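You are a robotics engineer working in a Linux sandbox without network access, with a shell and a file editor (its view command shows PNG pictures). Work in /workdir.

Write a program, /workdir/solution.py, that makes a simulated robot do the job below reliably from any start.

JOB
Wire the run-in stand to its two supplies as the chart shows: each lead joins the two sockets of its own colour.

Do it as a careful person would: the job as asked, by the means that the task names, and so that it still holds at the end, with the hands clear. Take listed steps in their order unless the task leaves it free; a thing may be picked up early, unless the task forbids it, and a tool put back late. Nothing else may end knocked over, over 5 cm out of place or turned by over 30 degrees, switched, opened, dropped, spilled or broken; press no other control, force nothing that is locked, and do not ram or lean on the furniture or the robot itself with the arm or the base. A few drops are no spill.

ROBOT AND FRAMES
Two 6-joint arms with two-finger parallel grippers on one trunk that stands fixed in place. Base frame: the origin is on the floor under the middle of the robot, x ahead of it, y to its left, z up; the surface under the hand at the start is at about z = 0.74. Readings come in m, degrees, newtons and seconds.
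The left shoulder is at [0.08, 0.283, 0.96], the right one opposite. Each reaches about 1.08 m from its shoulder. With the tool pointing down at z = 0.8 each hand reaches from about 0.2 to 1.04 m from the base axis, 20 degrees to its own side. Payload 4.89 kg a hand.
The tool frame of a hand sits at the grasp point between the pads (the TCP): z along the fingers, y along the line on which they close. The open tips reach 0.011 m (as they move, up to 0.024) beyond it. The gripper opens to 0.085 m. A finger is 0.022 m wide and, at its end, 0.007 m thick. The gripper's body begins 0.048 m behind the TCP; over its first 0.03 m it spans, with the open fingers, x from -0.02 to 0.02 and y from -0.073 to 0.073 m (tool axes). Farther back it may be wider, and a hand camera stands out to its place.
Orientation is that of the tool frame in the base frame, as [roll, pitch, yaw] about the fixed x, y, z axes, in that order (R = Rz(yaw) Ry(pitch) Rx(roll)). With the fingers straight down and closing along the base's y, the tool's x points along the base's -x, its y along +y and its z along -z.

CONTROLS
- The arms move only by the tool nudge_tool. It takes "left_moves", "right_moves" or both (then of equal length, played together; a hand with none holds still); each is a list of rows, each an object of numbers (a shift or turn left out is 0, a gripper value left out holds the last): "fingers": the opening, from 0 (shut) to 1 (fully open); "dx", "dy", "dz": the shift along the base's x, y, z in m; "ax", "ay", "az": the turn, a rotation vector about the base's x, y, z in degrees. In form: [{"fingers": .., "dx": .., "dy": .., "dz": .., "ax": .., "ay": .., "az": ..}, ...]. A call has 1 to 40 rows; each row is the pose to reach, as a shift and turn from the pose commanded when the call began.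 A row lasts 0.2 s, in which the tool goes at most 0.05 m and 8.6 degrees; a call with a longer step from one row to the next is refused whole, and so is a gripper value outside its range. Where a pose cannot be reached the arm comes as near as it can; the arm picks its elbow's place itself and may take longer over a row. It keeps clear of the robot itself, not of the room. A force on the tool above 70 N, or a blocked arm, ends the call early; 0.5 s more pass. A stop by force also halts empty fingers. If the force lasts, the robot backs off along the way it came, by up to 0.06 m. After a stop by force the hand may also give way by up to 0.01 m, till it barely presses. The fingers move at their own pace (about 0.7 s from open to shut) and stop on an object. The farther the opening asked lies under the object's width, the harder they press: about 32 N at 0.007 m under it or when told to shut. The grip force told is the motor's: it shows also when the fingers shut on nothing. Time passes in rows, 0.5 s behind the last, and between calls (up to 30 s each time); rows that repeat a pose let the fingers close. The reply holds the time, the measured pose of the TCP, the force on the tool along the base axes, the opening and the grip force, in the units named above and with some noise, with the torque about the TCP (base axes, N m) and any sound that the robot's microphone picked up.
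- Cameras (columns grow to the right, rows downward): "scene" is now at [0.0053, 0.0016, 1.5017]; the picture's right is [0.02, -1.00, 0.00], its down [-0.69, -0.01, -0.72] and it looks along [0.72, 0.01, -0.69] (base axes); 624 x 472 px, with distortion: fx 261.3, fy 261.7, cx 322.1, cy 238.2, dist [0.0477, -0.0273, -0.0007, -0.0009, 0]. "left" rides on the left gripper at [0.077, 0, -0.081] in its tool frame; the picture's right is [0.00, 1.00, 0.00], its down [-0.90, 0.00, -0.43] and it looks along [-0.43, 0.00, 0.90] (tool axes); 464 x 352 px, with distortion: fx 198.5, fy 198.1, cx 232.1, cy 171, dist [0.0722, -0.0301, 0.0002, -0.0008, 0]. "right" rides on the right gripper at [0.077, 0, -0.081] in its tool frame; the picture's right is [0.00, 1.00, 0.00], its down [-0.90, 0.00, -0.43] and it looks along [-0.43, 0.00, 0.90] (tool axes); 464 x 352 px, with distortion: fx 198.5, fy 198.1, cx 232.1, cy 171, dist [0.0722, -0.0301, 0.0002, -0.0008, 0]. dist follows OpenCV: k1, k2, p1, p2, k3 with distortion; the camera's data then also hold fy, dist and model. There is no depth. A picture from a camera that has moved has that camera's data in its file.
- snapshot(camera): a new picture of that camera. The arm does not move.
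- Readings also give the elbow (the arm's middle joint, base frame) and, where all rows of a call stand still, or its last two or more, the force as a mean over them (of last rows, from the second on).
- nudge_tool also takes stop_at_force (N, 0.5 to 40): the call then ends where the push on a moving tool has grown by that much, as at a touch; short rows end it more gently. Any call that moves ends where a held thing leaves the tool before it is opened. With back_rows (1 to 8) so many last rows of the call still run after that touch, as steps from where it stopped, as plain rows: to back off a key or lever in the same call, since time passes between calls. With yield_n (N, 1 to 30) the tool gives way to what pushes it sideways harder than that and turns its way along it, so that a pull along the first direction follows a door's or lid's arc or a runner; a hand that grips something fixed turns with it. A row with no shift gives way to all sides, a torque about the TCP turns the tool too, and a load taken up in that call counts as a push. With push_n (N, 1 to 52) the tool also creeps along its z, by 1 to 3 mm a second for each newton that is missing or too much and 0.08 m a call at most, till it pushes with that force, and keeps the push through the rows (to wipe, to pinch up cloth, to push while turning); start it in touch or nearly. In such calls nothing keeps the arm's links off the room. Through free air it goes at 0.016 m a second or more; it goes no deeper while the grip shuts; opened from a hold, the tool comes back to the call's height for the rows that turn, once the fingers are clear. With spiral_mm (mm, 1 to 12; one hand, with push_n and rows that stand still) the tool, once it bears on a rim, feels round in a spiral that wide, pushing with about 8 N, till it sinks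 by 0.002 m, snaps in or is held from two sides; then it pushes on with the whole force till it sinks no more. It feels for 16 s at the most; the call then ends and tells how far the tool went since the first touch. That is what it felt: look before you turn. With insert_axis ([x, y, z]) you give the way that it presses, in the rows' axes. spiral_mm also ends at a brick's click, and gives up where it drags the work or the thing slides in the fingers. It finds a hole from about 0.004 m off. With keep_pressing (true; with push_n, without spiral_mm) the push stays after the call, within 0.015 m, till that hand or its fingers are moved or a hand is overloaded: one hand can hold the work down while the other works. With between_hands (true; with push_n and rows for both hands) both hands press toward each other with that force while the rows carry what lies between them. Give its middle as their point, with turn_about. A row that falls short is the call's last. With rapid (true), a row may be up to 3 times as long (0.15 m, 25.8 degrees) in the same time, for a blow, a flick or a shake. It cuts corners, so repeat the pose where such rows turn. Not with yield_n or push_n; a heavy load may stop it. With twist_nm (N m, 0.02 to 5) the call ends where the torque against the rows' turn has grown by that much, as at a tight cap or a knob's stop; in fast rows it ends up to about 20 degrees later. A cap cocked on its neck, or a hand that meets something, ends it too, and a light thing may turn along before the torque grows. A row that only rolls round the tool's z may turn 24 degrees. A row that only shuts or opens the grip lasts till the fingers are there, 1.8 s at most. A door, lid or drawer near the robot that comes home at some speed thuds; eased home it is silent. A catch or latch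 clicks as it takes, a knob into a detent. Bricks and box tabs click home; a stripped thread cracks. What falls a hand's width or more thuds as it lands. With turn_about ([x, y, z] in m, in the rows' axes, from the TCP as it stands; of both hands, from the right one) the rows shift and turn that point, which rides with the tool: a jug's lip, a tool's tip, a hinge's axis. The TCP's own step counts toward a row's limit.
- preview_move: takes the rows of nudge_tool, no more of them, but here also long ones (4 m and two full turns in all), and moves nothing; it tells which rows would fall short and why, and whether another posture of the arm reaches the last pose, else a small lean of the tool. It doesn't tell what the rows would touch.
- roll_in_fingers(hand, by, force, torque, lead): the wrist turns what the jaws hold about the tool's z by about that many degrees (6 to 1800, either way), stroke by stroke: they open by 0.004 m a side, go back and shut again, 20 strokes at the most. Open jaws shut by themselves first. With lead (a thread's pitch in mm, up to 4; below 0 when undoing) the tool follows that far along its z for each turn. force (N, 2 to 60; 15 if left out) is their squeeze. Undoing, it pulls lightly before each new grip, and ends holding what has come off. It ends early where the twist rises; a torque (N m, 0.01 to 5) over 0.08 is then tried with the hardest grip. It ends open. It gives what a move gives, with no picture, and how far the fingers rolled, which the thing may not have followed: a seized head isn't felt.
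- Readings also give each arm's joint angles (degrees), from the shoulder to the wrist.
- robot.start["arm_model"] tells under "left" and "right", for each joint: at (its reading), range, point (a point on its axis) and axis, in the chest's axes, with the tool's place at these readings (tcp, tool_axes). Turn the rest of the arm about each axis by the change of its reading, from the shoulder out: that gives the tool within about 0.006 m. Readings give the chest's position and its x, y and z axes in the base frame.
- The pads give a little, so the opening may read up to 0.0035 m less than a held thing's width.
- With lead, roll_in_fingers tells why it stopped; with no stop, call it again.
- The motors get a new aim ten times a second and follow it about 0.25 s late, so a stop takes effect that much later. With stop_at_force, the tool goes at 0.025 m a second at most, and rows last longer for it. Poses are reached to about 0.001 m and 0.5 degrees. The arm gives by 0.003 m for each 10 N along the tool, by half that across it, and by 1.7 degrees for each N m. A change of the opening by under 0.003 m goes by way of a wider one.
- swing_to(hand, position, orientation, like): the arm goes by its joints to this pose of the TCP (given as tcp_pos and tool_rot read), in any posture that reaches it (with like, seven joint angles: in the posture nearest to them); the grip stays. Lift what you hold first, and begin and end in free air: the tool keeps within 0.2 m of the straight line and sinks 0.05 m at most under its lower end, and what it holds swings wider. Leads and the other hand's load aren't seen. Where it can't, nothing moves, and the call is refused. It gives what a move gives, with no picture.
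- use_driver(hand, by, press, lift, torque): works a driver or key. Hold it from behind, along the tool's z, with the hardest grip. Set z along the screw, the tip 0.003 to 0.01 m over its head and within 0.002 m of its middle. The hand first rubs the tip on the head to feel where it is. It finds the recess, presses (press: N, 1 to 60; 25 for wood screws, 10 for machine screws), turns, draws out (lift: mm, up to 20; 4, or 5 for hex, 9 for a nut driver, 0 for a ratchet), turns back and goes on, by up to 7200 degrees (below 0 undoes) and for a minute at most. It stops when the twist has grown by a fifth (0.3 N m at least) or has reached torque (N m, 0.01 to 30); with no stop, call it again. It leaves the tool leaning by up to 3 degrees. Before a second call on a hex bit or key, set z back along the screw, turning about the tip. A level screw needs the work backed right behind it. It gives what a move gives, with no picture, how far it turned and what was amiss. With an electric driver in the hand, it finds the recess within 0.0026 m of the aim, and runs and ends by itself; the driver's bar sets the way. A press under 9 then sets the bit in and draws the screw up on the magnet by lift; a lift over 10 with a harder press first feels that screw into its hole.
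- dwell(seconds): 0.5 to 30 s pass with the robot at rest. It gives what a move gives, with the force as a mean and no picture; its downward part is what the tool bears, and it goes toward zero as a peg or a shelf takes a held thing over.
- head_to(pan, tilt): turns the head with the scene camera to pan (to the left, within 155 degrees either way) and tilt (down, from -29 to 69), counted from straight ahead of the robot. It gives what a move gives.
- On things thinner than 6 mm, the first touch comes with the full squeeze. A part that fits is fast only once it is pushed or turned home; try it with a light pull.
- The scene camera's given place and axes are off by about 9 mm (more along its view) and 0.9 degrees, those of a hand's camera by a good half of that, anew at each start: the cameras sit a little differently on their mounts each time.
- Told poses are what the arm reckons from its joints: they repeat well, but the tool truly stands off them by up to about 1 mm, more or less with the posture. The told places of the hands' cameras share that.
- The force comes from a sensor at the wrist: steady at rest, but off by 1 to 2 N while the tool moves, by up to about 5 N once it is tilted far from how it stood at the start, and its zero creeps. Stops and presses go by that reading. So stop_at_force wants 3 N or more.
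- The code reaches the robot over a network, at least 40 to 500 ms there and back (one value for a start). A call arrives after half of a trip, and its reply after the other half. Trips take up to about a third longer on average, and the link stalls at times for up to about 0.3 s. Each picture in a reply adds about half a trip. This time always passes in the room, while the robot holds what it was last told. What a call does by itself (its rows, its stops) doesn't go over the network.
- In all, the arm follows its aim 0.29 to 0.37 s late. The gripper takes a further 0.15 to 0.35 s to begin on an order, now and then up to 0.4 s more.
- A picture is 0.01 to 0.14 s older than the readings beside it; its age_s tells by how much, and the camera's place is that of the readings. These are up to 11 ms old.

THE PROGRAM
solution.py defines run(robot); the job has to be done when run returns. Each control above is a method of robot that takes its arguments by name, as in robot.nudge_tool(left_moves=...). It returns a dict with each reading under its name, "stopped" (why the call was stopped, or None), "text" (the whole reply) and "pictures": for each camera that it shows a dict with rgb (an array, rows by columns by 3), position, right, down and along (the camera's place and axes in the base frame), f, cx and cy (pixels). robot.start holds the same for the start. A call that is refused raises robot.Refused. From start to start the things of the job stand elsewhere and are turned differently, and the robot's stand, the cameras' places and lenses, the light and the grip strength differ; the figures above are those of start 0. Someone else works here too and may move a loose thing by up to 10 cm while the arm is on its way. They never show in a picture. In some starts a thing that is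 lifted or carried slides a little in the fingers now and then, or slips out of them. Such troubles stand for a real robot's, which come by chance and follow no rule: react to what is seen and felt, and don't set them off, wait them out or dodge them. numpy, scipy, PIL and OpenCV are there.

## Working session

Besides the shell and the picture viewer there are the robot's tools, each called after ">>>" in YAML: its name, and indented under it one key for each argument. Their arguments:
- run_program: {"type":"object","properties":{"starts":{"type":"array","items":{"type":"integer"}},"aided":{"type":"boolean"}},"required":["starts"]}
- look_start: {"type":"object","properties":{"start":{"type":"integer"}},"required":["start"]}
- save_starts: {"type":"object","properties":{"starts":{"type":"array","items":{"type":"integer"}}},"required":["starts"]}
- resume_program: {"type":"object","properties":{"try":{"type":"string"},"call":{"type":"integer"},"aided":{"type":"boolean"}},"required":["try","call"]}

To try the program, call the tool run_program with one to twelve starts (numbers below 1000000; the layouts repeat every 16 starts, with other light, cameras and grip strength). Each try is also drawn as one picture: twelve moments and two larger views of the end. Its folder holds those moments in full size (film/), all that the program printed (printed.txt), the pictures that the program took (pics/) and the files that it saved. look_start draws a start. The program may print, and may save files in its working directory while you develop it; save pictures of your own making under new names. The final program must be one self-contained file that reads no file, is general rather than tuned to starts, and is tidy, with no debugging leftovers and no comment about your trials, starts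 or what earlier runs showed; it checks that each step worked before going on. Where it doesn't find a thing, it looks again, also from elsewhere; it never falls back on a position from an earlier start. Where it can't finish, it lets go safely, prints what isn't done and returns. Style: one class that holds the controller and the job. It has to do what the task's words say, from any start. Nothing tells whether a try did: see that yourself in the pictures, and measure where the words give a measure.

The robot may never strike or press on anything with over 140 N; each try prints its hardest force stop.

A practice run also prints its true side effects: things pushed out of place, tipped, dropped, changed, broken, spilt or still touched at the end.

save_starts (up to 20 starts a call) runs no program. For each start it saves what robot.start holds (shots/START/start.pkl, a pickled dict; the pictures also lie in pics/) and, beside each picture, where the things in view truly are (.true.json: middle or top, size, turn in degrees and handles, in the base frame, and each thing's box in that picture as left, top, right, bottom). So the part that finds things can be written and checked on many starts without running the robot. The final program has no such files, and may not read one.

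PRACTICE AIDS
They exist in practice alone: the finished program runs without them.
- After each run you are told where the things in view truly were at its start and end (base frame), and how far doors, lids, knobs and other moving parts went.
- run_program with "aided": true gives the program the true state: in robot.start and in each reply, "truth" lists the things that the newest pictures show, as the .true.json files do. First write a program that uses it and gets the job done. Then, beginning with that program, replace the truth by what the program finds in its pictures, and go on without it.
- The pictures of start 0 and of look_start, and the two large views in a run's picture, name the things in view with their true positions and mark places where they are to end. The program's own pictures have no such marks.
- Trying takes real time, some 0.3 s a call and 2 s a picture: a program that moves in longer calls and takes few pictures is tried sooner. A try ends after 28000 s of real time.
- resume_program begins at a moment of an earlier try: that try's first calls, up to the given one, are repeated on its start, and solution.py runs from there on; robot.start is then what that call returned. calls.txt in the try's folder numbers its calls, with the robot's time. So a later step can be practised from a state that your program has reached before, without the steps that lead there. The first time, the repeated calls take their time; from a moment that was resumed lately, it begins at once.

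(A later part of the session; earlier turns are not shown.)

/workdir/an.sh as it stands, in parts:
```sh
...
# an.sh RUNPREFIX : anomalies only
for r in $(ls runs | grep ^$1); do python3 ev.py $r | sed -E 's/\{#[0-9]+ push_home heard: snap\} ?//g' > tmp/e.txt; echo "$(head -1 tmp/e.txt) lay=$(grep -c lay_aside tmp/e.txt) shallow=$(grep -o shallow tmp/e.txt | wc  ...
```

>>> run_program:
  starts: [2005,2009,2010,2013,2002,2006,2007,2014,2003,2008,2012,2015]

```text
start 2005: the program ran to its end; ended at 910 s after 420 calls; force stops 0; side effects: none; picture: runs/014_start2005/film.png
truly, at the start (base frame, m): green lead middle [0.685, 0.194, 0.742]; green plug middle [0.808, 0.213, 0.746], turned -92.0 degrees; green plug middle [0.806, 0.165, 0.746], turned -92.0 degrees; red lead middle [0.62, 0.055, 0.742]; red plug middle [0.733, 0.107, 0.746], turned -76.0 degrees; red plug middle [0.744, 0.06, 0.746], turned -76.0 degrees; yellow lead middle [0.733, 0.003, 0.742]; yellow plug middle [0.856, 0.025, 0.746], turned -91.0 degrees; yellow plug middle [0.855, -0.023, 0.746], turned -91.0 degrees; blue lead middle [0.666, -0.068, 0.742]; blue plug middle [0.788, -0.045, 0.746], turned -91.0 degrees; blue plug middle [0.787, -0.093, 0.746], turned -91.0 degrees; purple lead middle [0.648, -0.175, 0.744]; purple plug middle [0.772, -0.155, 0.746], turned -90.0 degrees; purple plug middle [0.768, -0.205, 0.746], turned -95.0 degrees; white lead middle [0.658, -0.243, 0.742]
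truly, at the end (base frame, m): green lead middle [0.798, 0.009, 0.76]; green plug middle [0.892, -0.1, 0.782], turned -90.0 degrees; green plug middle [0.878, 0.128, 0.782], turned -85.0 degrees; red lead middle [0.769, 0.079, 0.759]; red plug middle [0.875, 0.168, 0.782], turned -85.0 degrees; red plug middle [0.892, 0.026, 0.782], turned -90.0 degrees; yellow lead middle [0.779, 0.09, 0.767]; yellow plug middle [0.892, -0.016, 0.782], turned -90.0 degrees; yellow plug middle [0.871, 0.208, 0.782], turned -85.0 degrees; blue lead middle [0.786, 0.026, 0.765]; blue plug middle [0.892, -0.058, 0.782], turned -90.0 degrees; blue plug middle [0.881, 0.089, 0.781], turned -85.0 degrees; purple lead middle [0.782, -0.288, 0.759]; purple plug middle [0.876, -0.376, 0.782], turned -104.0 degrees; purple plug middle [0.892, -0.226, 0.782], turned -90.0 degrees; white lead middle [0.784, -0.238, 0.77]
All leads are wired.
real 1924 cpu 59 sim 909.6 wired 14

start 2009: the program ran to its end; ended at 826 s after 426 calls; force stops 0; side effects: none; picture: runs/014_start2009/film.png
truly, at the start (base frame, m): green lead middle [0.608, 0.362, 0.743]; green plug middle [0.728, 0.391, 0.746], turned -87.0 degrees; green plug middle [0.731, 0.343, 0.746], turned -88.0 degrees; red lead middle [0.703, 0.344, 0.742]; red plug middle [0.821, 0.384, 0.746], turned -82.0 degrees; red plug middle [0.827, 0.336, 0.746], turned -82.0 degrees; yellow lead middle [0.688, 0.172, 0.743]; yellow plug middle [0.802, 0.222, 0.746], turned -77.0 degrees; yellow plug middle [0.811, 0.175, 0.746], turned -77.0 degrees; blue lead middle [0.695, 0.111, 0.743]; blue plug middle [0.816, 0.138, 0.746], turned -88.0 degrees; blue plug middle [0.819, 0.09, 0.746], turned -87.0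 degrees; purple lead middle [0.717, -0.044, 0.742]; purple plug middle [0.823, 0.021, 0.746], turned -70.0 degrees; purple plug middle [0.84, -0.024, 0.746], turned -70.0 degrees; white lead middle [0.662, -0.124, 0.744]
truly, at the end (base frame, m): green lead middle [0.803, 0.213, 0.765]; green plug middle [0.892, 0.1, 0.782], turned -90.0 degrees; green plug middle [0.885, 0.335, 0.781], turned -83.0 degrees; red lead middle [0.785, 0.296, 0.762]; red plug middle [0.892, 0.226, 0.782], turned -90.0 degrees; red plug middle [0.881, 0.375, 0.782], turned -83.0 degrees; yellow lead middle [0.779, 0.288, 0.758]; yellow plug middle [0.877, 0.415, 0.782], turned -83.0 degrees; yellow plug middle [0.892, 0.184, 0.782], turned -90.0 degrees; blue lead middle [0.788, 0.215, 0.764]; blue plug middle [0.892, 0.142, 0.782], turned -90.0 degrees; blue plug middle [0.89, 0.295, 0.782], turned -84.0 degrees; purple lead middle [0.771, -0.082, 0.761]; purple plug middle [0.854, -0.166, 0.782], turned -97.0 degrees; purple plug middle [0.892, -0.026, 0.782], turned -90.0 degrees; white lead middle [0.78, -0.024, 0.763]
All leads are wired.
real 1800 cpu 56 sim 826.1 wired 14

start 2010: the program ran to its end; ended at 793 s after 425 calls; force stops 0; side effects: none; picture: runs/014_start2010/film.png
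truly, at the start (base frame, m): green lead middle [0.619, 0.352, 0.743]; green plug middle [0.738, 0.389, 0.746], turned -85.0 degrees; green plug middle [0.742, 0.341, 0.746], turned -86.0 degrees; red lead middle [0.617, 0.281, 0.744]; red plug middle [0.741, 0.268, 0.746], turned -104.0 degrees; red plug middle [0.726, 0.222, 0.746], turned -109.0 degrees; yellow lead middle [0.63, 0.119, 0.742]; yellow plug middle [0.747, 0.161, 0.746], turned -81.0 degrees; yellow plug middle [0.754, 0.113, 0.746], turned -81.0 degrees; blue lead middle [0.547, 0.005, 0.744]; blue plug middle [0.652, 0.071, 0.746], turned -69.0 degrees; blue plug middle [0.669, 0.027, 0.746], turned -70.0 degrees; purple lead middle [0.619, 0.011, 0.746]; purple plug middle [0.738, -0.018, 0.746], turned -116.0 degrees; purple plug middle [0.717, -0.062, 0.746], turned -116.0 degrees; white lead middle [0.566, -0.092, 0.744]
truly, at the end (base frame, m): green lead middle [0.69, 0.172, 0.767]; green plug middle [0.792, 0.05, 0.782], turned -90.0 degrees; green plug middle [0.776, 0.29, 0.782], turned -93.0 degrees; red lead middle [0.684, 0.253, 0.761]; red plug middle [0.792, 0.176, 0.782], turned -90.0 degrees; red plug middle [0.778, 0.33, 0.782], turned -93.0 degrees; yellow lead middle [0.691, 0.259, 0.766]; yellow plug middle [0.792, 0.134, 0.782], turned -90.0 degrees; yellow plug middle [0.78, 0.37, 0.782], turned -93.0 degrees; blue lead middle [0.668, 0.167, 0.765]; blue plug middle [0.774, 0.251, 0.782], turned -93.0 degrees; blue plug middle [0.792, 0.092, 0.782], turned -90.0 degrees; purple lead middle [0.694, -0.155, 0.765]; purple plug middle [0.788, -0.235, 0.782], turned -86.0 degrees; purple plug middle [0.792, -0.076, 0.782], turned -90.0 degrees; white lead middle [0.694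, -0.097, 0.765]
All leads are wired.
real 1724 cpu 57 sim 793.4 wired 14

start 2013: the program ran to its end; ended at 1456 s after 747 calls; force stops 0; side effects: none; picture: runs/014_start2013/film.png
truly, at the start (base frame, m): green lead middle [0.59, 0.351, 0.744]; green plug middle [0.71, 0.383, 0.746], turned -89.0 degrees; green plug middle [0.715, 0.332, 0.746], turned -89.0 degrees; red lead middle [0.654, 0.319, 0.743]; red plug middle [0.766, 0.267, 0.746], turned -125.0 degrees; red plug middle [0.739, 0.227, 0.746], turned -123.0 degrees; yellow lead middle [0.622, 0.071, 0.745]; yellow plug middle [0.714, 0.154, 0.746], turned -60.0 degrees; yellow plug middle [0.74, 0.114, 0.746], turned -59.0 degrees; blue lead middle [0.682, 0.049, 0.744]; blue plug middle [0.806, 0.075, 0.746], turned -89.0 degrees; blue plug middle [0.801, 0.026, 0.746], turned -89.0 degrees; purple lead middle [0.638, 0.019, 0.744]; purple plug middle [0.758, -0.01, 0.746], turned -112.0 degrees; purple plug middle [0.739, -0.054, 0.746], turned -113.0 degrees; white lead middle [0.622, -0.178, 0.744]
truly, at the end (base frame, m): green lead middle [0.752, 0.168, 0.767]; green plug middle [0.842, 0.05, 0.782], turned -90.0 degrees; green plug middle [0.842, 0.285, 0.782], turned -90.0 degrees; red lead middle [0.742, 0.253, 0.761]; red plug middle [0.842, 0.176, 0.782], turned -90.0 degrees; red plug middle [0.842, 0.325, 0.782], turned -90.0 degrees; yellow lead middle [0.741, 0.256, 0.768]; yellow plug middle [0.842, 0.134, 0.782], turned -90.0 degrees; yellow plug middle [0.842, 0.365, 0.782], turned -90.0 degrees; blue lead middle [0.69, -0.329, 0.744]; blue plug middle [0.648, -0.216, 0.746], turned -154.0 degrees; blue plug middle [0.689, -0.21, 0.746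], turned -178.0 degrees; purple lead middle [0.748, -0.141, 0.764]; purple plug middle [0.844, -0.225, 0.782], turned -91.0 degrees; purple plug middle [0.842, -0.076, 0.782], turned -90.0 degrees; white lead middle [0.747, -0.092, 0.766]
Not wired: blue
real 2704 cpu 138 sim 1456.4 wired 12

start 2002: the program ran to its end; ended at 826 s after 405 calls; force stops 0; side effects: none; picture: runs/014_start2002/film.png
truly, at the start (base frame, m): green lead middle [0.522, 0.162, 0.742]; green plug middle [0.641, 0.198, 0.746], turned -89.0 degrees; green plug middle [0.645, 0.15, 0.746], turned -85.0 degrees; red lead middle [0.615, 0.201, 0.743]; red plug middle [0.743, 0.203, 0.746], turned -101.0 degrees; red plug middle [0.726, 0.157, 0.746], turned -90.0 degrees; yellow lead middle [0.622, 0.03, 0.742]; yellow plug middle [0.727, 0.097, 0.746], turned -68.0 degrees; yellow plug middle [0.743, 0.052, 0.746], turned -70.0 degrees; blue lead middle [0.612, -0.042, 0.755]; blue plug middle [0.732, -0.015, 0.746], turned -86.0 degrees; blue plug middle [0.733, -0.063, 0.746], turned -94.0 degrees; purple lead middle [0.601, -0.129, 0.742]; purple plug middle [0.724, -0.114, 0.746], turned -94.0 degrees; purple plug middle [0.721, -0.162, 0.746], turned -94.0 degrees; white lead middle [0.524, -0.251, 0.742]
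truly, at the end (base frame, m): green lead middle [0.694, 0.072, 0.768]; green plug middle [0.792, -0.05, 0.782], turned -91.0 degrees; green plug middle [0.799, 0.188, 0.782], turned -86.0 degrees; red lead middle [0.68, 0.148, 0.758]; red plug middle [0.796, 0.227, 0.782], turned -86.0 degrees; red plug middle [0.792, 0.076, 0.782], turned -90.0 degrees; yellow lead middle [0.693, 0.157, 0.768]; yellow plug middle [0.792, 0.034, 0.782], turned -90.0 degrees; yellow plug middle [0.793, 0.267, 0.782], turned -86.0 degrees; blue lead middle [0.698, 0.072, 0.763]; blue plug middle [0.792, -0.008, 0.782], turned -176.0 degrees; blue plug middle [0.802, 0.148, 0.782], turned -86.0 degrees; purple lead middle [0.686, -0.25, 0.762]; purple plug middle [0.783, -0.328, 0.782], turned -99.0 degrees; purple plug middle [0.792, -0.176, 0.782], turned -90.0 degrees; white lead middle [0.697, -0.186, 0.765]
All leads are wired.
real 1729 cpu 51 sim 826.0 wired 14

start 2006: the program ran to its end; ended at 1020 s after 448 calls; force stops 0; side effects: none; picture: runs/014_start2006/film.png
truly, at the start (base frame, m): green lead middle [0.694, 0.322, 0.742]; green plug middle [0.818, 0.333, 0.746], turned -96.0 degrees; green plug middle [0.813, 0.285, 0.746], turned -96.0 degrees; red lead middle [0.649, 0.144, 0.744]; red plug middle [0.775, 0.15, 0.746], turned -98.0 degrees; red plug middle [0.764, 0.102, 0.746], turned -105.0 degrees; yellow lead middle [0.594, 0.093, 0.744]; yellow plug middle [0.713, 0.063, 0.746], turned -113.0 degrees; yellow plug middle [0.695, 0.018, 0.746], turned -118.0 degrees; blue lead middle [0.683, -0.06, 0.744]; blue plug middle [0.79, -0.012, 0.746], turned -65.0 degrees; blue plug middle [0.811, -0.055, 0.746], turned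 -65.0 degrees; purple lead middle [0.607, -0.106, 0.742]; purple plug middle [0.731, -0.1, 0.746], turned -98.0 degrees; purple plug middle [0.724, -0.147, 0.746], turned -98.0 degrees; white lead middle [0.602, -0.233, 0.742]
truly, at the end (base frame, m): green lead middle [0.76, 0.07, 0.764]; green plug middle [0.842, -0.05, 0.782], turned -90.0 degrees; green plug middle [0.852, 0.188, 0.782], turned -86.0 degrees; red lead middle [0.744, 0.152, 0.761]; red plug middle [0.842, 0.076, 0.782], turned -90.0 degrees; red plug middle [0.849, 0.228, 0.782], turned -87.0 degrees; yellow lead middle [0.759, 0.152, 0.764]; yellow plug middle [0.842, 0.034, 0.782], turned -90.0 degrees; yellow plug middle [0.847, 0.268, 0.782], turned -87.0 degrees; blue lead middle [0.751, 0.081, 0.761]; blue plug middle [0.842, -0.008, 0.782], turned -91.0 degrees; blue plug middle [0.854, 0.148, 0.782], turned -86.0 degrees; purple lead middle [0.714, -0.225, 0.763]; purple plug middle [0.79, -0.316, 0.782], turned -101.0 degrees; purple plug middle [0.842, -0.176, 0.782], turned -90.0 degrees; white lead middle [0.724, -0.169, 0.764]
All leads are wired.
real 2151 cpu 61 sim 1019.9 wired 14

start 2007: the program ran to its end; ended at 846 s after 407 calls; force stops 0; side effects: none; picture: runs/014_start2007/film.png
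truly, at the start (base frame, m): green lead middle [0.649, 0.39, 0.742]; green plug middle [0.773, 0.403, 0.746], turned -95.0 degrees; green plug middle [0.769, 0.355, 0.746], turned -95.0 degrees; red lead middle [0.607, 0.263, 0.743]; red plug middle [0.732, 0.28, 0.746], turned -92.0 degrees; red plug middle [0.725, 0.239, 0.746], turned -96.0 degrees; yellow lead middle [0.628, 0.22, 0.743]; yellow plug middle [0.747, 0.18, 0.746], turned -115.0 degrees; yellow plug middle [0.72, 0.14, 0.746], turned -125.0 degrees; blue lead middle [0.604, -0.004, 0.742]; blue plug middle [0.71, 0.062, 0.746], turned -69.0 degrees; blue plug middle [0.724, 0.017, 0.746], turned -72.0 degrees; purple lead middle [0.581, -0.05, 0.744]; purple plug middle [0.7, -0.022, 0.746], turned -82.0 degrees; purple plug middle [0.707, -0.071, 0.746], turned -91.0 degrees; white lead middle [0.586, -0.113, 0.742]
truly, at the end (base frame, m): green lead middle [0.756, 0.168, 0.762]; green plug middle [0.842, 0.05, 0.782], turned -90.0 degrees; green plug middle [0.843, 0.286, 0.782], turned -90.0 degrees; red lead middle [0.74, 0.255, 0.764]; red plug middle [0.842, 0.176, 0.782], turned -90.0 degrees; red plug middle [0.843, 0.326, 0.782], turned -90.0 degrees; yellow lead middle [0.79, 0.223, 0.774]; yellow plug middle [0.842, 0.134, 0.782], turned 90.0 degrees; yellow plug middle [0.843, 0.366, 0.782], turned 90.0 degrees; blue lead middle [0.74, 0.171, 0.763]; blue plug middle [0.842, 0.092, 0.782], turned -90.0 degrees; blue plug middle [0.842, 0.246, 0.782], turned -90.0 degrees; purple lead middle [0.721, -0.139, 0.764]; purple plug middle [0.806, -0.221, 0.782], turned -92.0 degrees; purple plug middle [0.842, -0.076, 0.782], turned -90.0 degrees; white lead middle [0.728, -0.081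, 0.763]
All leads are wired.
real 1732 cpu 60 sim 846.2 wired 14

start 2014: the program ran to its end; ended at 838 s after 431 calls; force stops 0; side effects: none; picture: runs/014_start2014/film.png
truly, at the start (base frame, m): green lead middle [0.523, 0.199, 0.741]; green plug middle [0.647, 0.196, 0.746], turned -102.0 degrees; green plug middle [0.637, 0.149, 0.746], turned -102.0 degrees; red lead middle [0.656, 0.097, 0.743]; red plug middle [0.767, 0.16, 0.746], turned -67.0 degrees; red plug middle [0.775, 0.116, 0.746], turned -75.0 degrees; yellow lead middle [0.662, 0.038, 0.743]; yellow plug middle [0.784, 0.063, 0.746], turned -89.0 degrees; yellow plug middle [0.784, 0.014, 0.746], turned -92.0 degrees; blue lead middle [0.646, -0.055, 0.742]; blue plug middle [0.768, -0.03, 0.746], turned -89.0 degrees; blue plug middle [0.769, -0.078, 0.746], turned -89.0 degrees; purple lead middle [0.642, -0.192, 0.742]; purple plug middle [0.742, -0.119, 0.746], turned -65.0 degrees; purple plug middle [0.763, -0.163, 0.746], turned -65.0 degrees; white lead middle [0.606, -0.277, 0.742]
truly, at the end (base frame, m): green lead middle [0.733, 0.056, 0.76]; green plug middle [0.837, 0.179, 0.781], turned -73.0 degrees; green plug middle [0.842, -0.05, 0.782], turned -90.0 degrees; red lead middle [0.727, 0.134, 0.768]; red plug middle [0.842, 0.076, 0.782], turned -90.0 degrees; red plug middle [0.825, 0.218, 0.781], turned -72.0 degrees; yellow lead middle [0.734, 0.133, 0.769]; yellow plug middle [0.842, 0.034, 0.782], turned -89.0 degrees; yellow plug middle [0.814, 0.256, 0.782], turned -74.0 degrees; blue lead middle [0.743, 0.058, 0.762]; blue plug middle [0.842, -0.008, 0.782], turned -90.0 degrees; blue plug middle [0.848, 0.141, 0.782],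 turned -73.0 degrees; purple lead middle [0.744, -0.256, 0.762]; purple plug middle [0.852, -0.321, 0.782], turned -91.0 degrees; purple plug middle [0.842, -0.176, 0.782], turned -90.0 degrees; white lead middle [0.751, -0.192, 0.764]
All leads are wired.
real 1819 cpu 56 sim 838.2 wired 14

start 2003: the program ran to its end; ended at 975 s after 437 calls; force stops 0; side effects: none; picture: runs/014_start2003/film.png
truly, at the start (base frame, m): green lead middle [0.655, 0.24, 0.742]; green plug middle [0.773, 0.278, 0.746], turned -83.0 degrees; green plug middle [0.779, 0.23, 0.746], turned -83.0 degrees; red lead middle [0.644, 0.111, 0.742]; red plug middle [0.752, 0.174, 0.746], turned -71.0 degrees; red plug middle [0.767, 0.128, 0.746], turned -71.0 degrees; yellow lead middle [0.61, -0.011, 0.743]; yellow plug middle [0.707, 0.067, 0.746], turned -62.0 degrees; yellow plug middle [0.728, 0.024, 0.746], turned -64.0 degrees; blue lead middle [0.689, 0.034, 0.746]; blue plug middle [0.812, 0.052, 0.746], turned -96.0 degrees; blue plug middle [0.807, 0.004, 0.746], turned -95.0 degrees; purple lead middle [0.678, -0.07, 0.742]; purple plug middle [0.795, -0.1, 0.746], turned -116.0 degrees; purple plug middle [0.78, -0.146, 0.746], turned -116.0 degrees; white lead middle [0.571, -0.204, 0.743]
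truly, at the end (base frame, m): green lead middle [0.754, 0.061, 0.762]; green plug middle [0.842, -0.05, 0.782], turned -90.0 degrees; green plug middle [0.843, 0.179, 0.782], turned -79.0 degrees; red lead middle [0.737, 0.141, 0.761]; red plug middle [0.842, 0.076, 0.782], turned -90.0 degrees; red plug middle [0.836, 0.219, 0.782], turned -79.0 degrees; yellow lead middle [0.733, 0.143, 0.767]; yellow plug middle [0.842, 0.034, 0.782], turned -90.0 degrees; yellow plug middle [0.828, 0.258, 0.782], turned -80.0 degrees; blue lead middle [0.748, 0.076, 0.767]; blue plug middle [0.842, -0.008, 0.782], turned -90.0 degrees; blue plug middle [0.85, 0.14, 0.782], turned -80.0 degrees; purple lead middle [0.73, -0.243, 0.763]; purple plug middle [0.826, -0.321, 0.782], turned -101.0 degrees; purple plug middle [0.842, -0.176, 0.782], turned -90.0 degrees; white lead middle [0.725, -0.18, 0.76]
All leads are wired.
real 1981 cpu 60 sim 974.6 wired 14

start 2008: the program ran to its end; ended at 800 s after 401 calls; force stops 0; side effects: none; picture: runs/014_start2008/film.png
truly, at the start (base frame, m): green lead middle [0.471, 0.31, 0.743]; green plug middle [0.598, 0.315, 0.746], turned -98.0 degrees; green plug middle [0.585, 0.272, 0.746], turned -100.0 degrees; red lead middle [0.589, 0.277, 0.742]; red plug middle [0.714, 0.276, 0.746], turned -102.0 degrees; red plug middle [0.703, 0.229, 0.746], turned -101.0 degrees; yellow lead middle [0.556, 0.117, 0.742]; yellow plug middle [0.668, 0.17, 0.746], turned -76.0 degrees; yellow plug middle [0.68, 0.124, 0.746], turned -76.0 degrees; blue lead middle [0.572, 0.018, 0.742]; blue plug middle [0.694, 0.043, 0.746], turned -89.0 degrees; blue plug middle [0.695, -0.005, 0.746], turned -89.0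 degrees; purple lead middle [0.563, -0.07, 0.742]; purple plug middle [0.687, -0.065, 0.746], turned -99.0 degrees; purple plug middle [0.68, -0.113, 0.746], turned -99.0 degrees; white lead middle [0.521, -0.248, 0.742]
truly, at the end (base frame, m): green lead middle [0.655, 0.126, 0.773]; green plug middle [0.742, 0.0, 0.782], turned -90.0 degrees; green plug middle [0.749, 0.246, 0.782], turned -94.0 degrees; red lead middle [0.634, 0.205, 0.758]; red plug middle [0.752, 0.286, 0.782], turned -94.0 degrees; red plug middle [0.742, 0.126, 0.782], turned -90.0 degrees; yellow lead middle [0.651, 0.215, 0.768]; yellow plug middle [0.742, 0.084, 0.782], turned -90.0 degrees; yellow plug middle [0.755, 0.326, 0.782], turned -94.0 degrees; blue lead middle [0.644, 0.124, 0.761]; blue plug middle [0.742, 0.042, 0.782], turned -90.0 degrees; blue plug middle [0.746, 0.206, 0.782], turned -94.0 degrees; purple lead middle [0.634, -0.195, 0.762]; purple plug middle [0.734, -0.27, 0.782], turned -100.0 degrees; purple plug middle [0.742, -0.126, 0.782], turned -90.0 degrees; white lead middle [0.629, -0.13, 0.761]
All leads are wired.
real 1753 cpu 54 sim 799.5 wired 14

start 2012: the program ran to its end; ended at 7435 s after 3352 calls; force stops 0; side effects: none; picture: runs/014_start2012/film.png
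truly, at the start (base frame, m): green lead middle [0.662, 0.271, 0.742]; green plug middle [0.771, 0.331, 0.746], turned -72.0 degrees; green plug middle [0.786, 0.286, 0.746], turned -72.0 degrees; red lead middle [0.591, 0.148, 0.742]; red plug middle [0.701, 0.206, 0.746], turned -73.0 degrees; red plug middle [0.715, 0.16, 0.746], turned -73.0 degrees; yellow lead middle [0.62, 0.068, 0.742]; yellow plug middle [0.738, 0.108, 0.746], turned -83.0 degrees; yellow plug middle [0.744, 0.06, 0.746], turned -83.0 degrees; blue lead middle [0.633, -0.052, 0.742]; blue plug middle [0.738, 0.014, 0.746], turned -69.0 degrees; blue plug middle [0.755, -0.031, 0.746], turned -69.0 degrees; purple lead middle [0.647, -0.162, 0.742]; purple plug middle [0.743, -0.082, 0.746], turned -61.0 degrees; purple plug middle [0.765, -0.124, 0.746], turned -64.0 degrees; white lead middle [0.617, -0.205, 0.744]
truly, at the end (base frame, m): green lead middle [0.724, 0.078, 0.751]; green plug middle [0.84, 0.0, 0.781], turned -90.0 degrees; green plug middle [0.772, 0.223, 0.746], turned -31.0 degrees; red lead middle [0.672, 0.281, 0.761]; red plug middle [0.767, 0.254, 0.746], turned -50.0 degrees; red plug middle [0.67, 0.418, 0.746], turned -163.0 degrees; yellow lead middle [0.712, 0.293, 0.767]; yellow plug middle [0.844, 0.319, 0.782], turned 97.0 degrees; yellow plug middle [0.647, 0.426, 0.746], turned -143.0 degrees; blue lead middle [0.628, 0.546, 0.75]; blue plug middle [0.734, 0.53, 0.746], turned 36.0 degrees; blue plug middle [0.721, 0.564, 0.746], turned 63.0 degrees; purple lead middle [0.815, -0.168, 0.769]; purple plug middle [0.841, -0.126, 0.781], turned 91.0 degrees; purple plug middle [0.843, -0.277, 0.782], turned -111.0 degrees; white lead middle [0.763,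 -0.134, 0.763]
Not wired: red, orange, yellow, green, blue, purple
real 15203 cpu 607 sim 7435.1 wired 4

start 2015: the program ran to its end; ended at 867 s after 428 calls; force stops 0; side effects: none; picture: runs/014_start2015/film.png
truly, at the start (base frame, m): green lead middle [0.63, 0.361, 0.742]; green plug middle [0.754, 0.352, 0.746], turned -105.0 degrees; green plug middle [0.741, 0.306, 0.746], turned -105.0 degrees; red lead middle [0.556, 0.266, 0.743]; red plug middle [0.671, 0.214, 0.746], turned -126.0 degrees; red plug middle [0.64, 0.175, 0.746], turned -123.0 degrees; yellow lead middle [0.604, 0.192, 0.743]; yellow plug middle [0.723, 0.162, 0.746], turned -120.0 degrees; yellow plug middle [0.705, 0.118, 0.746], turned -117.0 degrees; blue lead middle [0.644, 0.093, 0.742]; blue plug middle [0.754, 0.036, 0.746], turned -129.0 degrees; blue plug middle [0.725, -0.002, 0.746], turned -129.0 degrees; purple lead middle [0.617, -0.065, 0.742]; purple plug middle [0.741, -0.052, 0.746], turned -95.0 degrees; purple plug middle [0.736, -0.1, 0.746], turned -95.0 degrees; white lead middle [0.574, -0.206, 0.742]
truly, at the end (base frame, m): green lead middle [0.709, 0.116, 0.764]; green plug middle [0.792, 0.0, 0.782], turned -90.0 degrees; green plug middle [0.802, 0.231, 0.782], turned -85.0 degrees; red lead middle [0.692, 0.199, 0.762]; red plug middle [0.792, 0.126, 0.782], turned -90.0 degrees; red plug middle [0.799, 0.271, 0.782], turned -85.0 degrees; yellow lead middle [0.693, 0.202, 0.768]; yellow plug middle [0.792, 0.084, 0.782], turned -90.0 degrees; yellow plug middle [0.795, 0.311, 0.782], turned -85.0 degrees; blue lead middle [0.685, 0.128, 0.77]; blue plug middle [0.792, 0.042, 0.782], turned -20.0 degrees;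 blue plug middle [0.806, 0.191, 0.782], turned 93.0 degrees; purple lead middle [0.688, -0.203, 0.762]; purple plug middle [0.789, -0.278, 0.782], turned -96.0 degrees; purple plug middle [0.792, -0.126, 0.782], turned -90.0 degrees; white lead middle [0.686, -0.15, 0.768]
All leads are wired.
real 1809 cpu 60 sim 867.1 wired 14
```

```bash
cd /workdir && python3 ev.py 014_start2012 | sed -E 's/\{#[0-9]+ push_home heard: snap\} ?//g' | sed -E 's/\(by a wired cable\)/(w)/g; s/\(under a cable\)/(u)/g; s/\(beside a plug\)/(b)/g; s/stopped in row [0-9]+ \([a-z ]+\): //g' | cut -c1-300 | head -24; grep -E '^adjust|^survey' runs/014_start2012/trace.txt | cut -c1-330
```

```text
== 014_start2012
  ora2/2* pur2/2<whi whi2/2<pur,ora pick:ora-8.42 roll20 off[-0.7,-0.3,-1.0] plug_in:True#54
  pick:ora-35.02 off[-0.2,-0.5,0.4] plug_in:True#68
  (b) (w) pur2/0<ora,whi whi2/2* pick:whi11.69 off[3.1,-0.5,-0.3] plug_in:True#95
  pick:whi-26.87 off[8.6,-3.1,-0.2] plug_in:True#109
  (b) (w) pur2/0<ora,whi free_lane:0.393#126 lay_aside:True#132
  pur2/2* pick:pur-8.003 off[1.2,-1.4,-0.1] hole:0.00125 plug_in:True#156
  pick:pur-20.4 off[0.4,-0.8,-0.7] plug_in:True#171
  blu2/2* gre2/2* red2/2* yel2/2* pick:gre17.64 off[0.1,0.2,-0.0] hole:0.00125 plug_in:True#198
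  pick:gre17.42 off[0.2,0.1,-0.1] plug_in:True#213
  blu2/2* red2/2* (w) (w) yel2/0 pick:red19.7 off[0.3,-0.1,0.1] hole:0.0015 plug_in:True#238
  pick:red19.92 off[-0.5,-0.2,-0.1] plug_in:True#252
  blu2/2* (w) (w) yel2/0 pick:blu21.18 off[0.4,0.1,-0.1] plug_in:True#276
  pick:blu21.04 roll-15 off[0.6,0.0,0.3] plug_in:True#290
  (w) yel1/0<blu free_lane:0.4331#307 lay_aside:True#313
  yel2/2* pick:yel-13.19 off[0.2,0.1,-0.5] plug_in:True#337
  pick:yel16.69 off[0.3,0.1,0.1] plug_in:True#352
  seated:None reseat:None#362
  seated:None reseat:None#367
  seated:None reseat:None#372
  ora0/0 pur0/0 whi0/0 tow:False#380
  roll30 seated:[[ 0 {#384 unplug heard: pop} unplug:None#388
  (w) (u) ora2/0<pur,whi pur0/0 whi0/0 {#405 lay_down heard: pop} tow:True#409
  roll5 seated:[[ 0 {#415 push_home F} {#416 push_home F} reseat:None#418
adjust left [[-0.0021  0.0008 -0.0053 -0.0113 -0.0085 -0.0018] [[ 0.8563  0.258   0.7824  7.401   0.04  ] [ 0.8554 -0.0005  0.7827  0.0712  0.0419]] 0.06745] [[6, 6, 5, 6], [7, 7, 7, 6, 6, 6, 4]]
survey [left 0] -> True
adjust right [[-0.0034 -0.0004  0.0012  0.0018 -0.0009  0.0054] [[  0.8524  -0.24     0.7816 -19.8236   0.0399] [  0.8544  -0.001    0.7814   0.1022   0.0419]] 0.06176] [[7, 6, 7], [6, 7, 7, 7, 7, 7, 7]]
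survey [right 0] -> True
```

```bash
cd /workdir && python3 ev.py 014_start2013 | sed -E 's/\{#[0-9]+ push_home heard: snap\} ?//g' | sed -E 's/\(by a wired cable\)/(w)/g; s/\(under a cable\)/(u)/g; s/\(beside a plug\)/(b)/g; s/stopped in row [0-9]+ \([a-z ]+\): //g' | cut -c1-240
```

```text
== 014_start2013
  ora2/2<whi pur2/2<yel whi2/2<ora free_lane:0.3887#47 lay_aside:True#53
  ora2/2* pur2/2<yel whi2/2* pick:ora-7.641 roll10 off[0.6,-0.8,0.1] plug_in:True#77
  pick:ora-17.71 off[0.9,-0.7,-0.1] plug_in:True#92
  (w) (w) pur2/0<yel (u) whi2/1<ora free_lane:0.3884#109 lay_aside:True#115
  (w) (w) pur2/0<yel whi2/2* pick:whi46.38 off[4.3,0.0,0.2] plug_in:True#142
  pick:whi-15.3 off[4.7,0.1,-0.3] plug_in:True#157
  (w) (w) pur2/0<yel blu2/2<yel,pur gre2/2<red red2/2<gre yel2/2<blu free_lane:0.4292#185 lay_aside:True#191
  blu2/2<yel,pur gre2/2* red2/2* yel2/2<blu,pur pick:gre13.08 off[0.1,-0.5,0.2] plug_in:True#215
  pick:gre21.66 off[1.0,-0.3,-0.3] plug_in:True#230
  (w) (w) blu2/0<gre,yel,pur (w) red2/1 (w) yel2/1<blu,pur free_lane:0.4292#247 lay_aside:True#253
  (w) (w) blu2/0<gre,yel,pur red2/2* (w) yel2/1<blu,pur pick:red4.059 off[-0.5,-0.5,-0.3] plug_in:True#277
  pick:red33.98 roll10 off[1.3,-0.6,0.6] plug_in:True#292
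  (w) (w) blu2/0<gre,yel,pur (w) yel2/1<blu,pur (w) (w) pur2/0<yel free_lane:0.3884#320 lay_aside:True#327
  pur2/2* pick:pur10.59 off[1.4,-0.4,0.4] hole:0.00125 plug_in:True#351
  pick:pur-1.434 roll-5 off[1.4,-0.6,0.4] hole:0.00125 plug_in:True#366
  (b) (b) blu2/0<yel (w) (b) yel2/0<blu free_lane:0.4292#386 lay_aside:True#393
  (points away) (u) blu2/0 yel2/2* pick:yel7.802 off[0.5,-0.7,0.4] plug_in:True#417
  pick:yel-2.412 off[1.1,-0.4,-0.3] plug_in:True#432
  (points away) (u) blu2/0 GRIP_CABLEFAIL lay_aside:False#450
  (points away) (u) blu2/0 free_lane:0.4292#467 {#468 lay_down left hand out of reach, approached as far as the arm can: row 10 (row } {#470 let_go left hand out of reach, approached as far as the arm can: row 2 (row 2} LAY_DOWNFAIL lay_asi
  (w) blu1/0 {#487 lay_aside left hand out of reach, approached as far as the arm can: row 5 (row 5} lay_aside:False#489
  (points away) blu2/1 {#506 over left hand out of reach, approached as far as the arm can: row 6 (row 6} GRIP_CABLEFAIL lay_aside:False#506
  blu1/1 {#523 lay_aside left hand out of reach, approached as far as the arm can: row 4 (row 4} lay_aside:False#525
  (points away) blu1/0 GRIP_CABLEFAIL lay_aside:False#537
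  (points away) blu1/0 lay_aside:False#547
  (points away) blu2/1* {#566 over left hand out of reach, approached as far as the arm can: row 13 (row } SIZEFAIL PICKFAIL#566 plug_in:False#566
  blu0/0 lay_aside:False#576
  (points away) blu1/0 lay_aside:False#586
  blu1/1* {#599 over left hand out of reach, approached as far as the arm can: row 13 (row } SIZEFAIL PICKFAIL#599 plug_in:False#599
  (points away) blu2/1 {#616 over left hand out of reach, approached as far as the arm can: row 5 (row 5} GRIP_CABLEFAIL lay_aside:False#616
  (points away) blu1/0 lay_aside:False#626
  (points away) blu1/0 lay_aside:False#636
  blu1/1* {#649 over left hand out of reach, approached as far as the arm can: row 13 (row } SIZEFAIL PICKFAIL#649 plug_in:False#649
  (points away) blu2/1 {#666 over left hand out of reach, approached as far as the arm can: row 7 (row 7} GRIP_CABLEFAIL lay_aside:False#666
  (points away) blu1/0 lay_aside:False#676
  (points away) blu1/0 lay_aside:False#686
  blu1/1* {#699 over left hand out of reach, approached as far as the arm can: row 13 (row } SIZEFAIL PICKFAIL#699 plug_in:False#699
  (points away) blu2/1 {#716 over left hand out of reach, approached as far as the arm can: row 9 (row 9} GRIP_CABLEFAIL lay_aside:False#716
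  blu1/1* {#729 over left hand out of reach, approached as far as the arm can: row 13 (row } SIZEFAIL PICKFAIL#729 plug_in:False#729
  (points away) blu1/0 GRIP_CABLEFAIL lay_aside:False#741
 
```

```bash
cd /workdir && grep -n -E '^box_move' runs/014_start2012/trace.txt | head -30 | cut -c1-120; awk '/#352 /,/#420 /' runs/014_start2012/trace.txt | grep -v -E ' pic |look_down|^hindrance|^rate' | sed -E 's/ +/ /g' | cut -c1-200 | head -60
```

```text
37:box_move [0.12] -> [[ 0.     -0.0003  0.    ] 1.082]
38:box_move [0.12] -> [[ 0.     -0.0003  0.    ] 1.064]
106:box_move [0.12] -> [[ 0.0014  0.0003 -0.7   ] 1.024]
107:box_move [0.12] -> [[ 0.     -0.0007  0.    ] 1.027]
175:box_move [0.12] -> [[-0.0003  0.0003  0.    ] 0.9821]
176:box_move [0.12] -> [[-0.0003 -0.0006  0.    ] 1.006]
207:box_move [0.12] -> [[0.     0.0003 0.    ] 0.9886]
208:box_move [0.12] -> [[ 0.     -0.0003  0.    ] 0.9843]
271:box_move [0.12] -> [[0.0007 0.     0.    ] 1.042]
272:box_move [0.12] -> [[ 0.     -0.0004  0.    ] 1.029]
276:box_move [0.12] -> [[0.0006 0.     0.    ] 1.079]
277:box_move [0.12] -> [[0.002 0.    0.   ] 1.36]
349:box_move [0.12] -> [[ 0.0006 -0.0004  0.    ] 1.039]
350:box_move [0.12] -> [[0. 0. 0.] 1.416]
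419:box_move [0.12] -> [[0.0003 0.     0.    ] 1.036]
420:box_move [0.12] -> [[-0.0003  0.      0.    ] 1.407]
485:box_move [0.12] -> [[ 0.001 -0.001  0.7  ] 1.009]
486:box_move [0.12] -> [[0. 0. 0.] 1.46]
516:box_move [0.12] -> [[ 0.001 -0.001  0.7  ] 1.017]
517:box_move [0.12] -> [[0. 0. 0.] 1.455]
580:box_move [0.12] -> [[-0.0172 -0.01   -5.1   ] 0.6163]
581:box_move [0.12] -> [[0. 0. 0.] 1.462]
585:box_move [0.12] -> [[0.0003 0.     0.    ] 0.9895]
586:box_move [0.12] -> [[-0.0279 -0.012  -2.3   ] 0.9623]
636:box_move [0.12] -> [[0.0007 0.     0.    ] 1.002]
637:box_move [0.12] -> [[ 0.0008  0.0004 -1.7   ] 0.9428]
667:box_move [0.12] -> [[0.0004 0.0003 0.    ] 1.038]
668:box_move [0.12] -> [[0.0071 0.002  7.6   ] 0.8978]
740:box_move [0.12] -> [[0.002 0.    0.   ] 1.031]
741:box_move [0.12] -> [[0.0058 0.002  8.3   ] 0.8597]
 #352 let_go l 643.5 [0.8295, 0.084, 0.8387] [-179.8, 9.9, -179.9] F [-0.1 -0.1 -0.5] gap 0.0208
plug_in [left] -> True
 #353 over l 645.8 [0.8496, 0.1487, 0.9326] [-179.9, 14.7, -179.8] F [-0.6 -1.1 -0.6] gap 0.0208
box_move [0.12] -> [[-0.0172 -0.01 -5.1 ] 0.6163]
box_move [0.12] -> [[0. 0. 0.] 1.462]
 #355 over l 652.0 [0.4999, 0.4496, 1.1] [-179.9, 0.0, 180.0] F [ 0.4 -0.2 -0.5] gap 0.0208
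 #356 over r 656.1 [0.8492, -0.1511, 0.9316] [179.9, 15.0, 179.9] F [-0.8 -2.4 -0.1] gap 0.0208
box_move [0.12] -> [[0.0003 0. 0. ] 0.9895]
box_move [0.12] -> [[-0.0279 -0.012 -2.3 ] 0.9623]
roll_for [] -> 0
 #358 over r 660.3 [0.7994, -0.0539, 0.8369] [-179.9, 10.0, 178.0] F [ 0.3 -1. 0.7] gap 0.0208
 #359 grip_seated r 662.8 [0.8045, -0.0539, 0.804] [-179.9, 10.0, 178.0] F [-1.4 -1.8 2.7] gap 0.0208
 #360 grip_plug r 664.5 [0.8045, -0.0538, 0.8029] [-179.9, 10.0, 178.0] F [ 0.6 -1.7 0.6] gap 0.0
grip_seated [] -> None
 #361 let_go r 666.5 [0.8044, -0.054, 0.8032] [-179.9, 10.0, 178.0] F [ 0.1 -2.9 2. ] gap 0.0208
 #362 let_go r 668.2 [0.7986, -0.0539, 0.8375] [-179.9, 10.0, 178.0] F [ 0.5 -1.6 -0.1] gap 0.0208
reseat [] -> None
roll_for [] -> 0
 #363 over r 670.6 [0.7971, -0.0961, 0.8377] [-179.9, 10.0, 177.5] F [-0.1 -1.4 0.8] gap 0.0208
 #364 grip_seated r 673.3 [0.8028, -0.0955, 0.8029] [179.7, 9.9, 177.9] F [-1.6 -1.5 1.8] gap 0.0208
 #365 grip_plug r 675.0 [0.8036, -0.0957, 0.8027] [179.7, 9.9, 177.9] F [-0.7 -1.1 1.4] gap 0.0
grip_seated [] -> None
 #366 let_go r 676.8 [0.8036, -0.0957, 0.803] [179.7, 9.9, 177.9] F [-0.7 -1.9 1.2] gap 0.0208
 #367 let_go r 678.5 [0.7972, -0.0959, 0.8371] [179.7, 9.9, 177.9] F [ 0.3 -1.2 -0.4] gap 0.0208
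reseat [] -> None
roll_for [] -> 0
 #368 over r 680.9 [0.7958, -0.1379, 0.8369] [-179.8, 10.1, 178.0] F [ 0.5 -1.6 0.9] gap 0.0208
 #369 grip_seated r 683.4 [0.8015, -0.138, 0.8037] [179.7, 9.9, 177.4] F [-1.8 -0.7 1.4] gap 0.0208
 #370 grip_plug r 685.7 [0.8015, -0.138, 0.8037] [179.7, 9.9, 177.4] F [-0.1 -1.7 1.5] gap 0.0
grip_seated [] -> None
 #371 let_go r 687.5 [0.8015, -0.1382, 0.8037] [179.8, 9.9, 177.4] F [-0.5 -3.2 0.6] gap 0.0208
 #372 let_go r 689.2 [0.7954, -0.1379, 0.8379] [179.7, 9.9, 177.4] F [ 0.2 -1.5 0.5] gap 0.0208
reseat [] -> None
 #373 over r 691.5 [0.78, -0.1005, 0.9484] [179.9, -7.9, -179.8] F [-0.4 -1. 1. ] gap 0.0208
 #375 over r 694.3 [0.5895, -0.1024, 0.9485] [179.9, -7.9, -179.8] F [ 0.4 -0.2 0.8] gap 0.0208
 #377 over r 697.5 [0.5898, -0.3808, 0.949] [-179.7, -8.3, -179.8] F [-0.6 0.1 0.4] gap 0.0208
 #379 over r 700.2 [0.7802, -0.3808, 0.9481] [-179.7, -7.9, -179.8] F [ 0.1 -0.8 0.7] gap 0.0208
tow [] -> False
roll_for [] -> 30
 #381 over r 706.6 [0.8319, -0.2198, 0.8303] [149.5, 8.7, 154.2] F [ 1.6 -3.3 0.3] gap 0.0208
 #382 grip_seated r 709.5 [0.8434, -0.2049, 0.8001] [149.5, 8.7, 154.3] F [ 1.6 -3.7 1.3] gap 0.0208
 #383 grip_plug r 711.2 [0.8434, -0.2042, 0.8007] [149.3, 8.8, 154.9] F [ 2.2 -0.6 1. ] gap 0.0124
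grip_seated [] -> [[ 0.8433 -0.2052 0.8002] [[-0.8919 0.3036 0.3353] [ 0.4266 0.8111 0.4003] [-0.1504 0.5 -0.8529]]]
 #384 unplug r 714.3 [0.815, -0.1946, 0.8] [149.5, 8.7, 154.8] F [ 2.1 -3.4 -0.3] gap 0.0124 heard: pop
 #385 put_back r 717.5 [0.7646, -0.1644, 0.7956] [179.9, 10.1, 159.3] F [ 0.4 -0.6 0.6] gap 0.0124
 #386 put_back r 719.4 [0.7646, -0.1644, 0.782] [179.9, 10.1, 159.3] F [ 0.3 -0.6 1.2] gap 0.0124
 #387 let_go r 721.3 [0.7646, -0.1644, 0.782] [179.9, 10.1, 159.3] F [ 0.4 -0.6 1. ] gap 0.0212
 #388 let_go r 723.1 [0.7589, -0.1626, 0.8168] [179.9, 10.1, 159.3] F [-0.5 -1.6 0.2] gap 0.0212
unplug [] -> None
 #389 over r 725.6 [0.8495, -0.1505, 0.9314] [179.9, 14.9, -180.0] F [-0.3 -2.1 0.5] gap 0.0212
box_move [0.12] -> [[0.0007 0. 0. ] 1.002]
box_move [0.12] -> [[ 0.0008 0.0004 -1.7 ] 0.9428]
 #391 over r 730.0 [0.7796, -0.1009, 0.9485] [-179.8, -7.9, 180.0] F [-0.5 -0.2 0.3] gap 0.0212
 #393 over r 732.8 [0.5906, -0.102, 0.9487] [179.7, -8.2, -180.0] F [ 0.5 -0.4 0.6] gap 0.0212
 #395 over r 736.0 [0.5894, -0.3814, 0.9487] [-179.9, -7.8, -179.5] F [-0.3 0.4 0.9] gap 0.0212
 #397 over r 738.8 [0.7802, -0.3807, 0.9484] [-179.8, -7.8, -180.0] F [-0.6 -0.3 0.3] gap 0.0212
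 #399 over r 745.3 [0.77, -0.1344, 0.826] [179.9, -0.2, -160.0] F [ 0.6 -0.9 0.9] gap 0.0159
 #401 grip_cable r 747.4 [0.7668, -0.1264, 0.772] [179.9, -0.2, -160.0] F [-0.4 -1.3 0.8] gap 0.0159
 #402 grip_cable r 749.2 [0.7667, -0.1265, 0.7645] [179.9, -0.2, -160.0] F [-0.3 -1.2 1.1] gap 0.0159 stopped in row 6 (right hand): the force on the tool changed by as much as was asked; the commande
 #403 grip_cable r 750.6 [0.7668, -0.1265, 0.7645] [179.9, -0.2, -160.0] F [ 0.2 -0.8 0.2] gap 0.0159
```

```bash
cd /workdir && cat off.py; ls -la runs/014_start2012/log.pkl; ls runs/014_start2012/pics | wc -l; ls runs/014_start2012/pics | head -5; df -h . | tail -1
```

```text
import sys,pickle,glob,json,types,numpy as np,cv2
from types import SimpleNamespace as NS
np.set_printoptions(precision=4,suppress=True,linewidth=200)
def build(extra=''):
    return ''.join(open(f).read() for f in sorted(glob.glob('/workdir/src/[0-9]*.py')))+extra
S=types.ModuleType('S');exec(compile(build(),'all','exec'),S.__dict__)
def read(run):
    out=[]
    with open(run+'/log.pkl','rb') as f:
        while True:
            try: d=pickle.load(f)
            except (EOFError,pickle.UnpicklingError): return out
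            out+=d if isinstance(d,list) else [d]
def load(run,state=None):
    j=S.Patcher(NS(start={}))
    for k,v in pickle.load(open((state or run)+'/state.pkl','rb')).items(): setattr(j,k,v)
    for n,b in j.boxes.items():
        if not hasattr(b,'colours'):
            b.colours=dict(left='yellow red green blue',right='orange white purple',stand='red yellow blue green white orange purple')[n].split();b.spacing=(b.half-0.024)*2/(len(b.colours)-1)
    V=[]
    if j.bench is None: j.bench=j.boxes['stand']
    for d in read(run):
        v=NS(**d);v.rgb=v.rgb.astype(np.float32);j.mounted(v,j.mount[v.hand]);V.append(v)
    return j,V
PAL=dict(red=(0,0,255),orange=(0,140,255),yellow=(0,255,255),green=(0,255,0),blue=(255,80,0),purple=(255,0,200),white=(255,255,255))
def seg(v):
    im=sum(np.clip(v.colours[c],0,1)[...,None]*np.array(PAL[c]) for c in PAL)
    im=np.clip(im,0,255);im[v.hidden]=im[v.hidden]*0.5+50
    return im.astype(np.uint8)
def draw(j,v,plugs,sc=2,base=None):
    im=cv2.resize(v.rgb[:,:,::-1].astype(np.uint8) if base is None else base,None,fx=sc,fy=sc,interpolation=cv2.INTER_CUBIC)
    for p in plugs:
        for sh in (S.BODY,S.SLEEVE,S.PIN):
            c=j.project(v,j.plug_points(p.place,p.yaw,p.pitch,sh))
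            cv2.polylines(im,[cv2.convexHull(np.round(((c+.5)*sc-.5)*16).astype(np.int32))],True,(0,0,0),1,cv2.LINE_AA,4)
    return im[::-1,::-1].copy()
-rw-r--r-- 1 agent agent 482720733 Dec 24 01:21 runs/014_start2012/log.pkl
1966
000_left.json
000_left.png
000_right.json
000_right.png
000_scene.json
/dev/vda        252G  7.0G   75G   9% /
```

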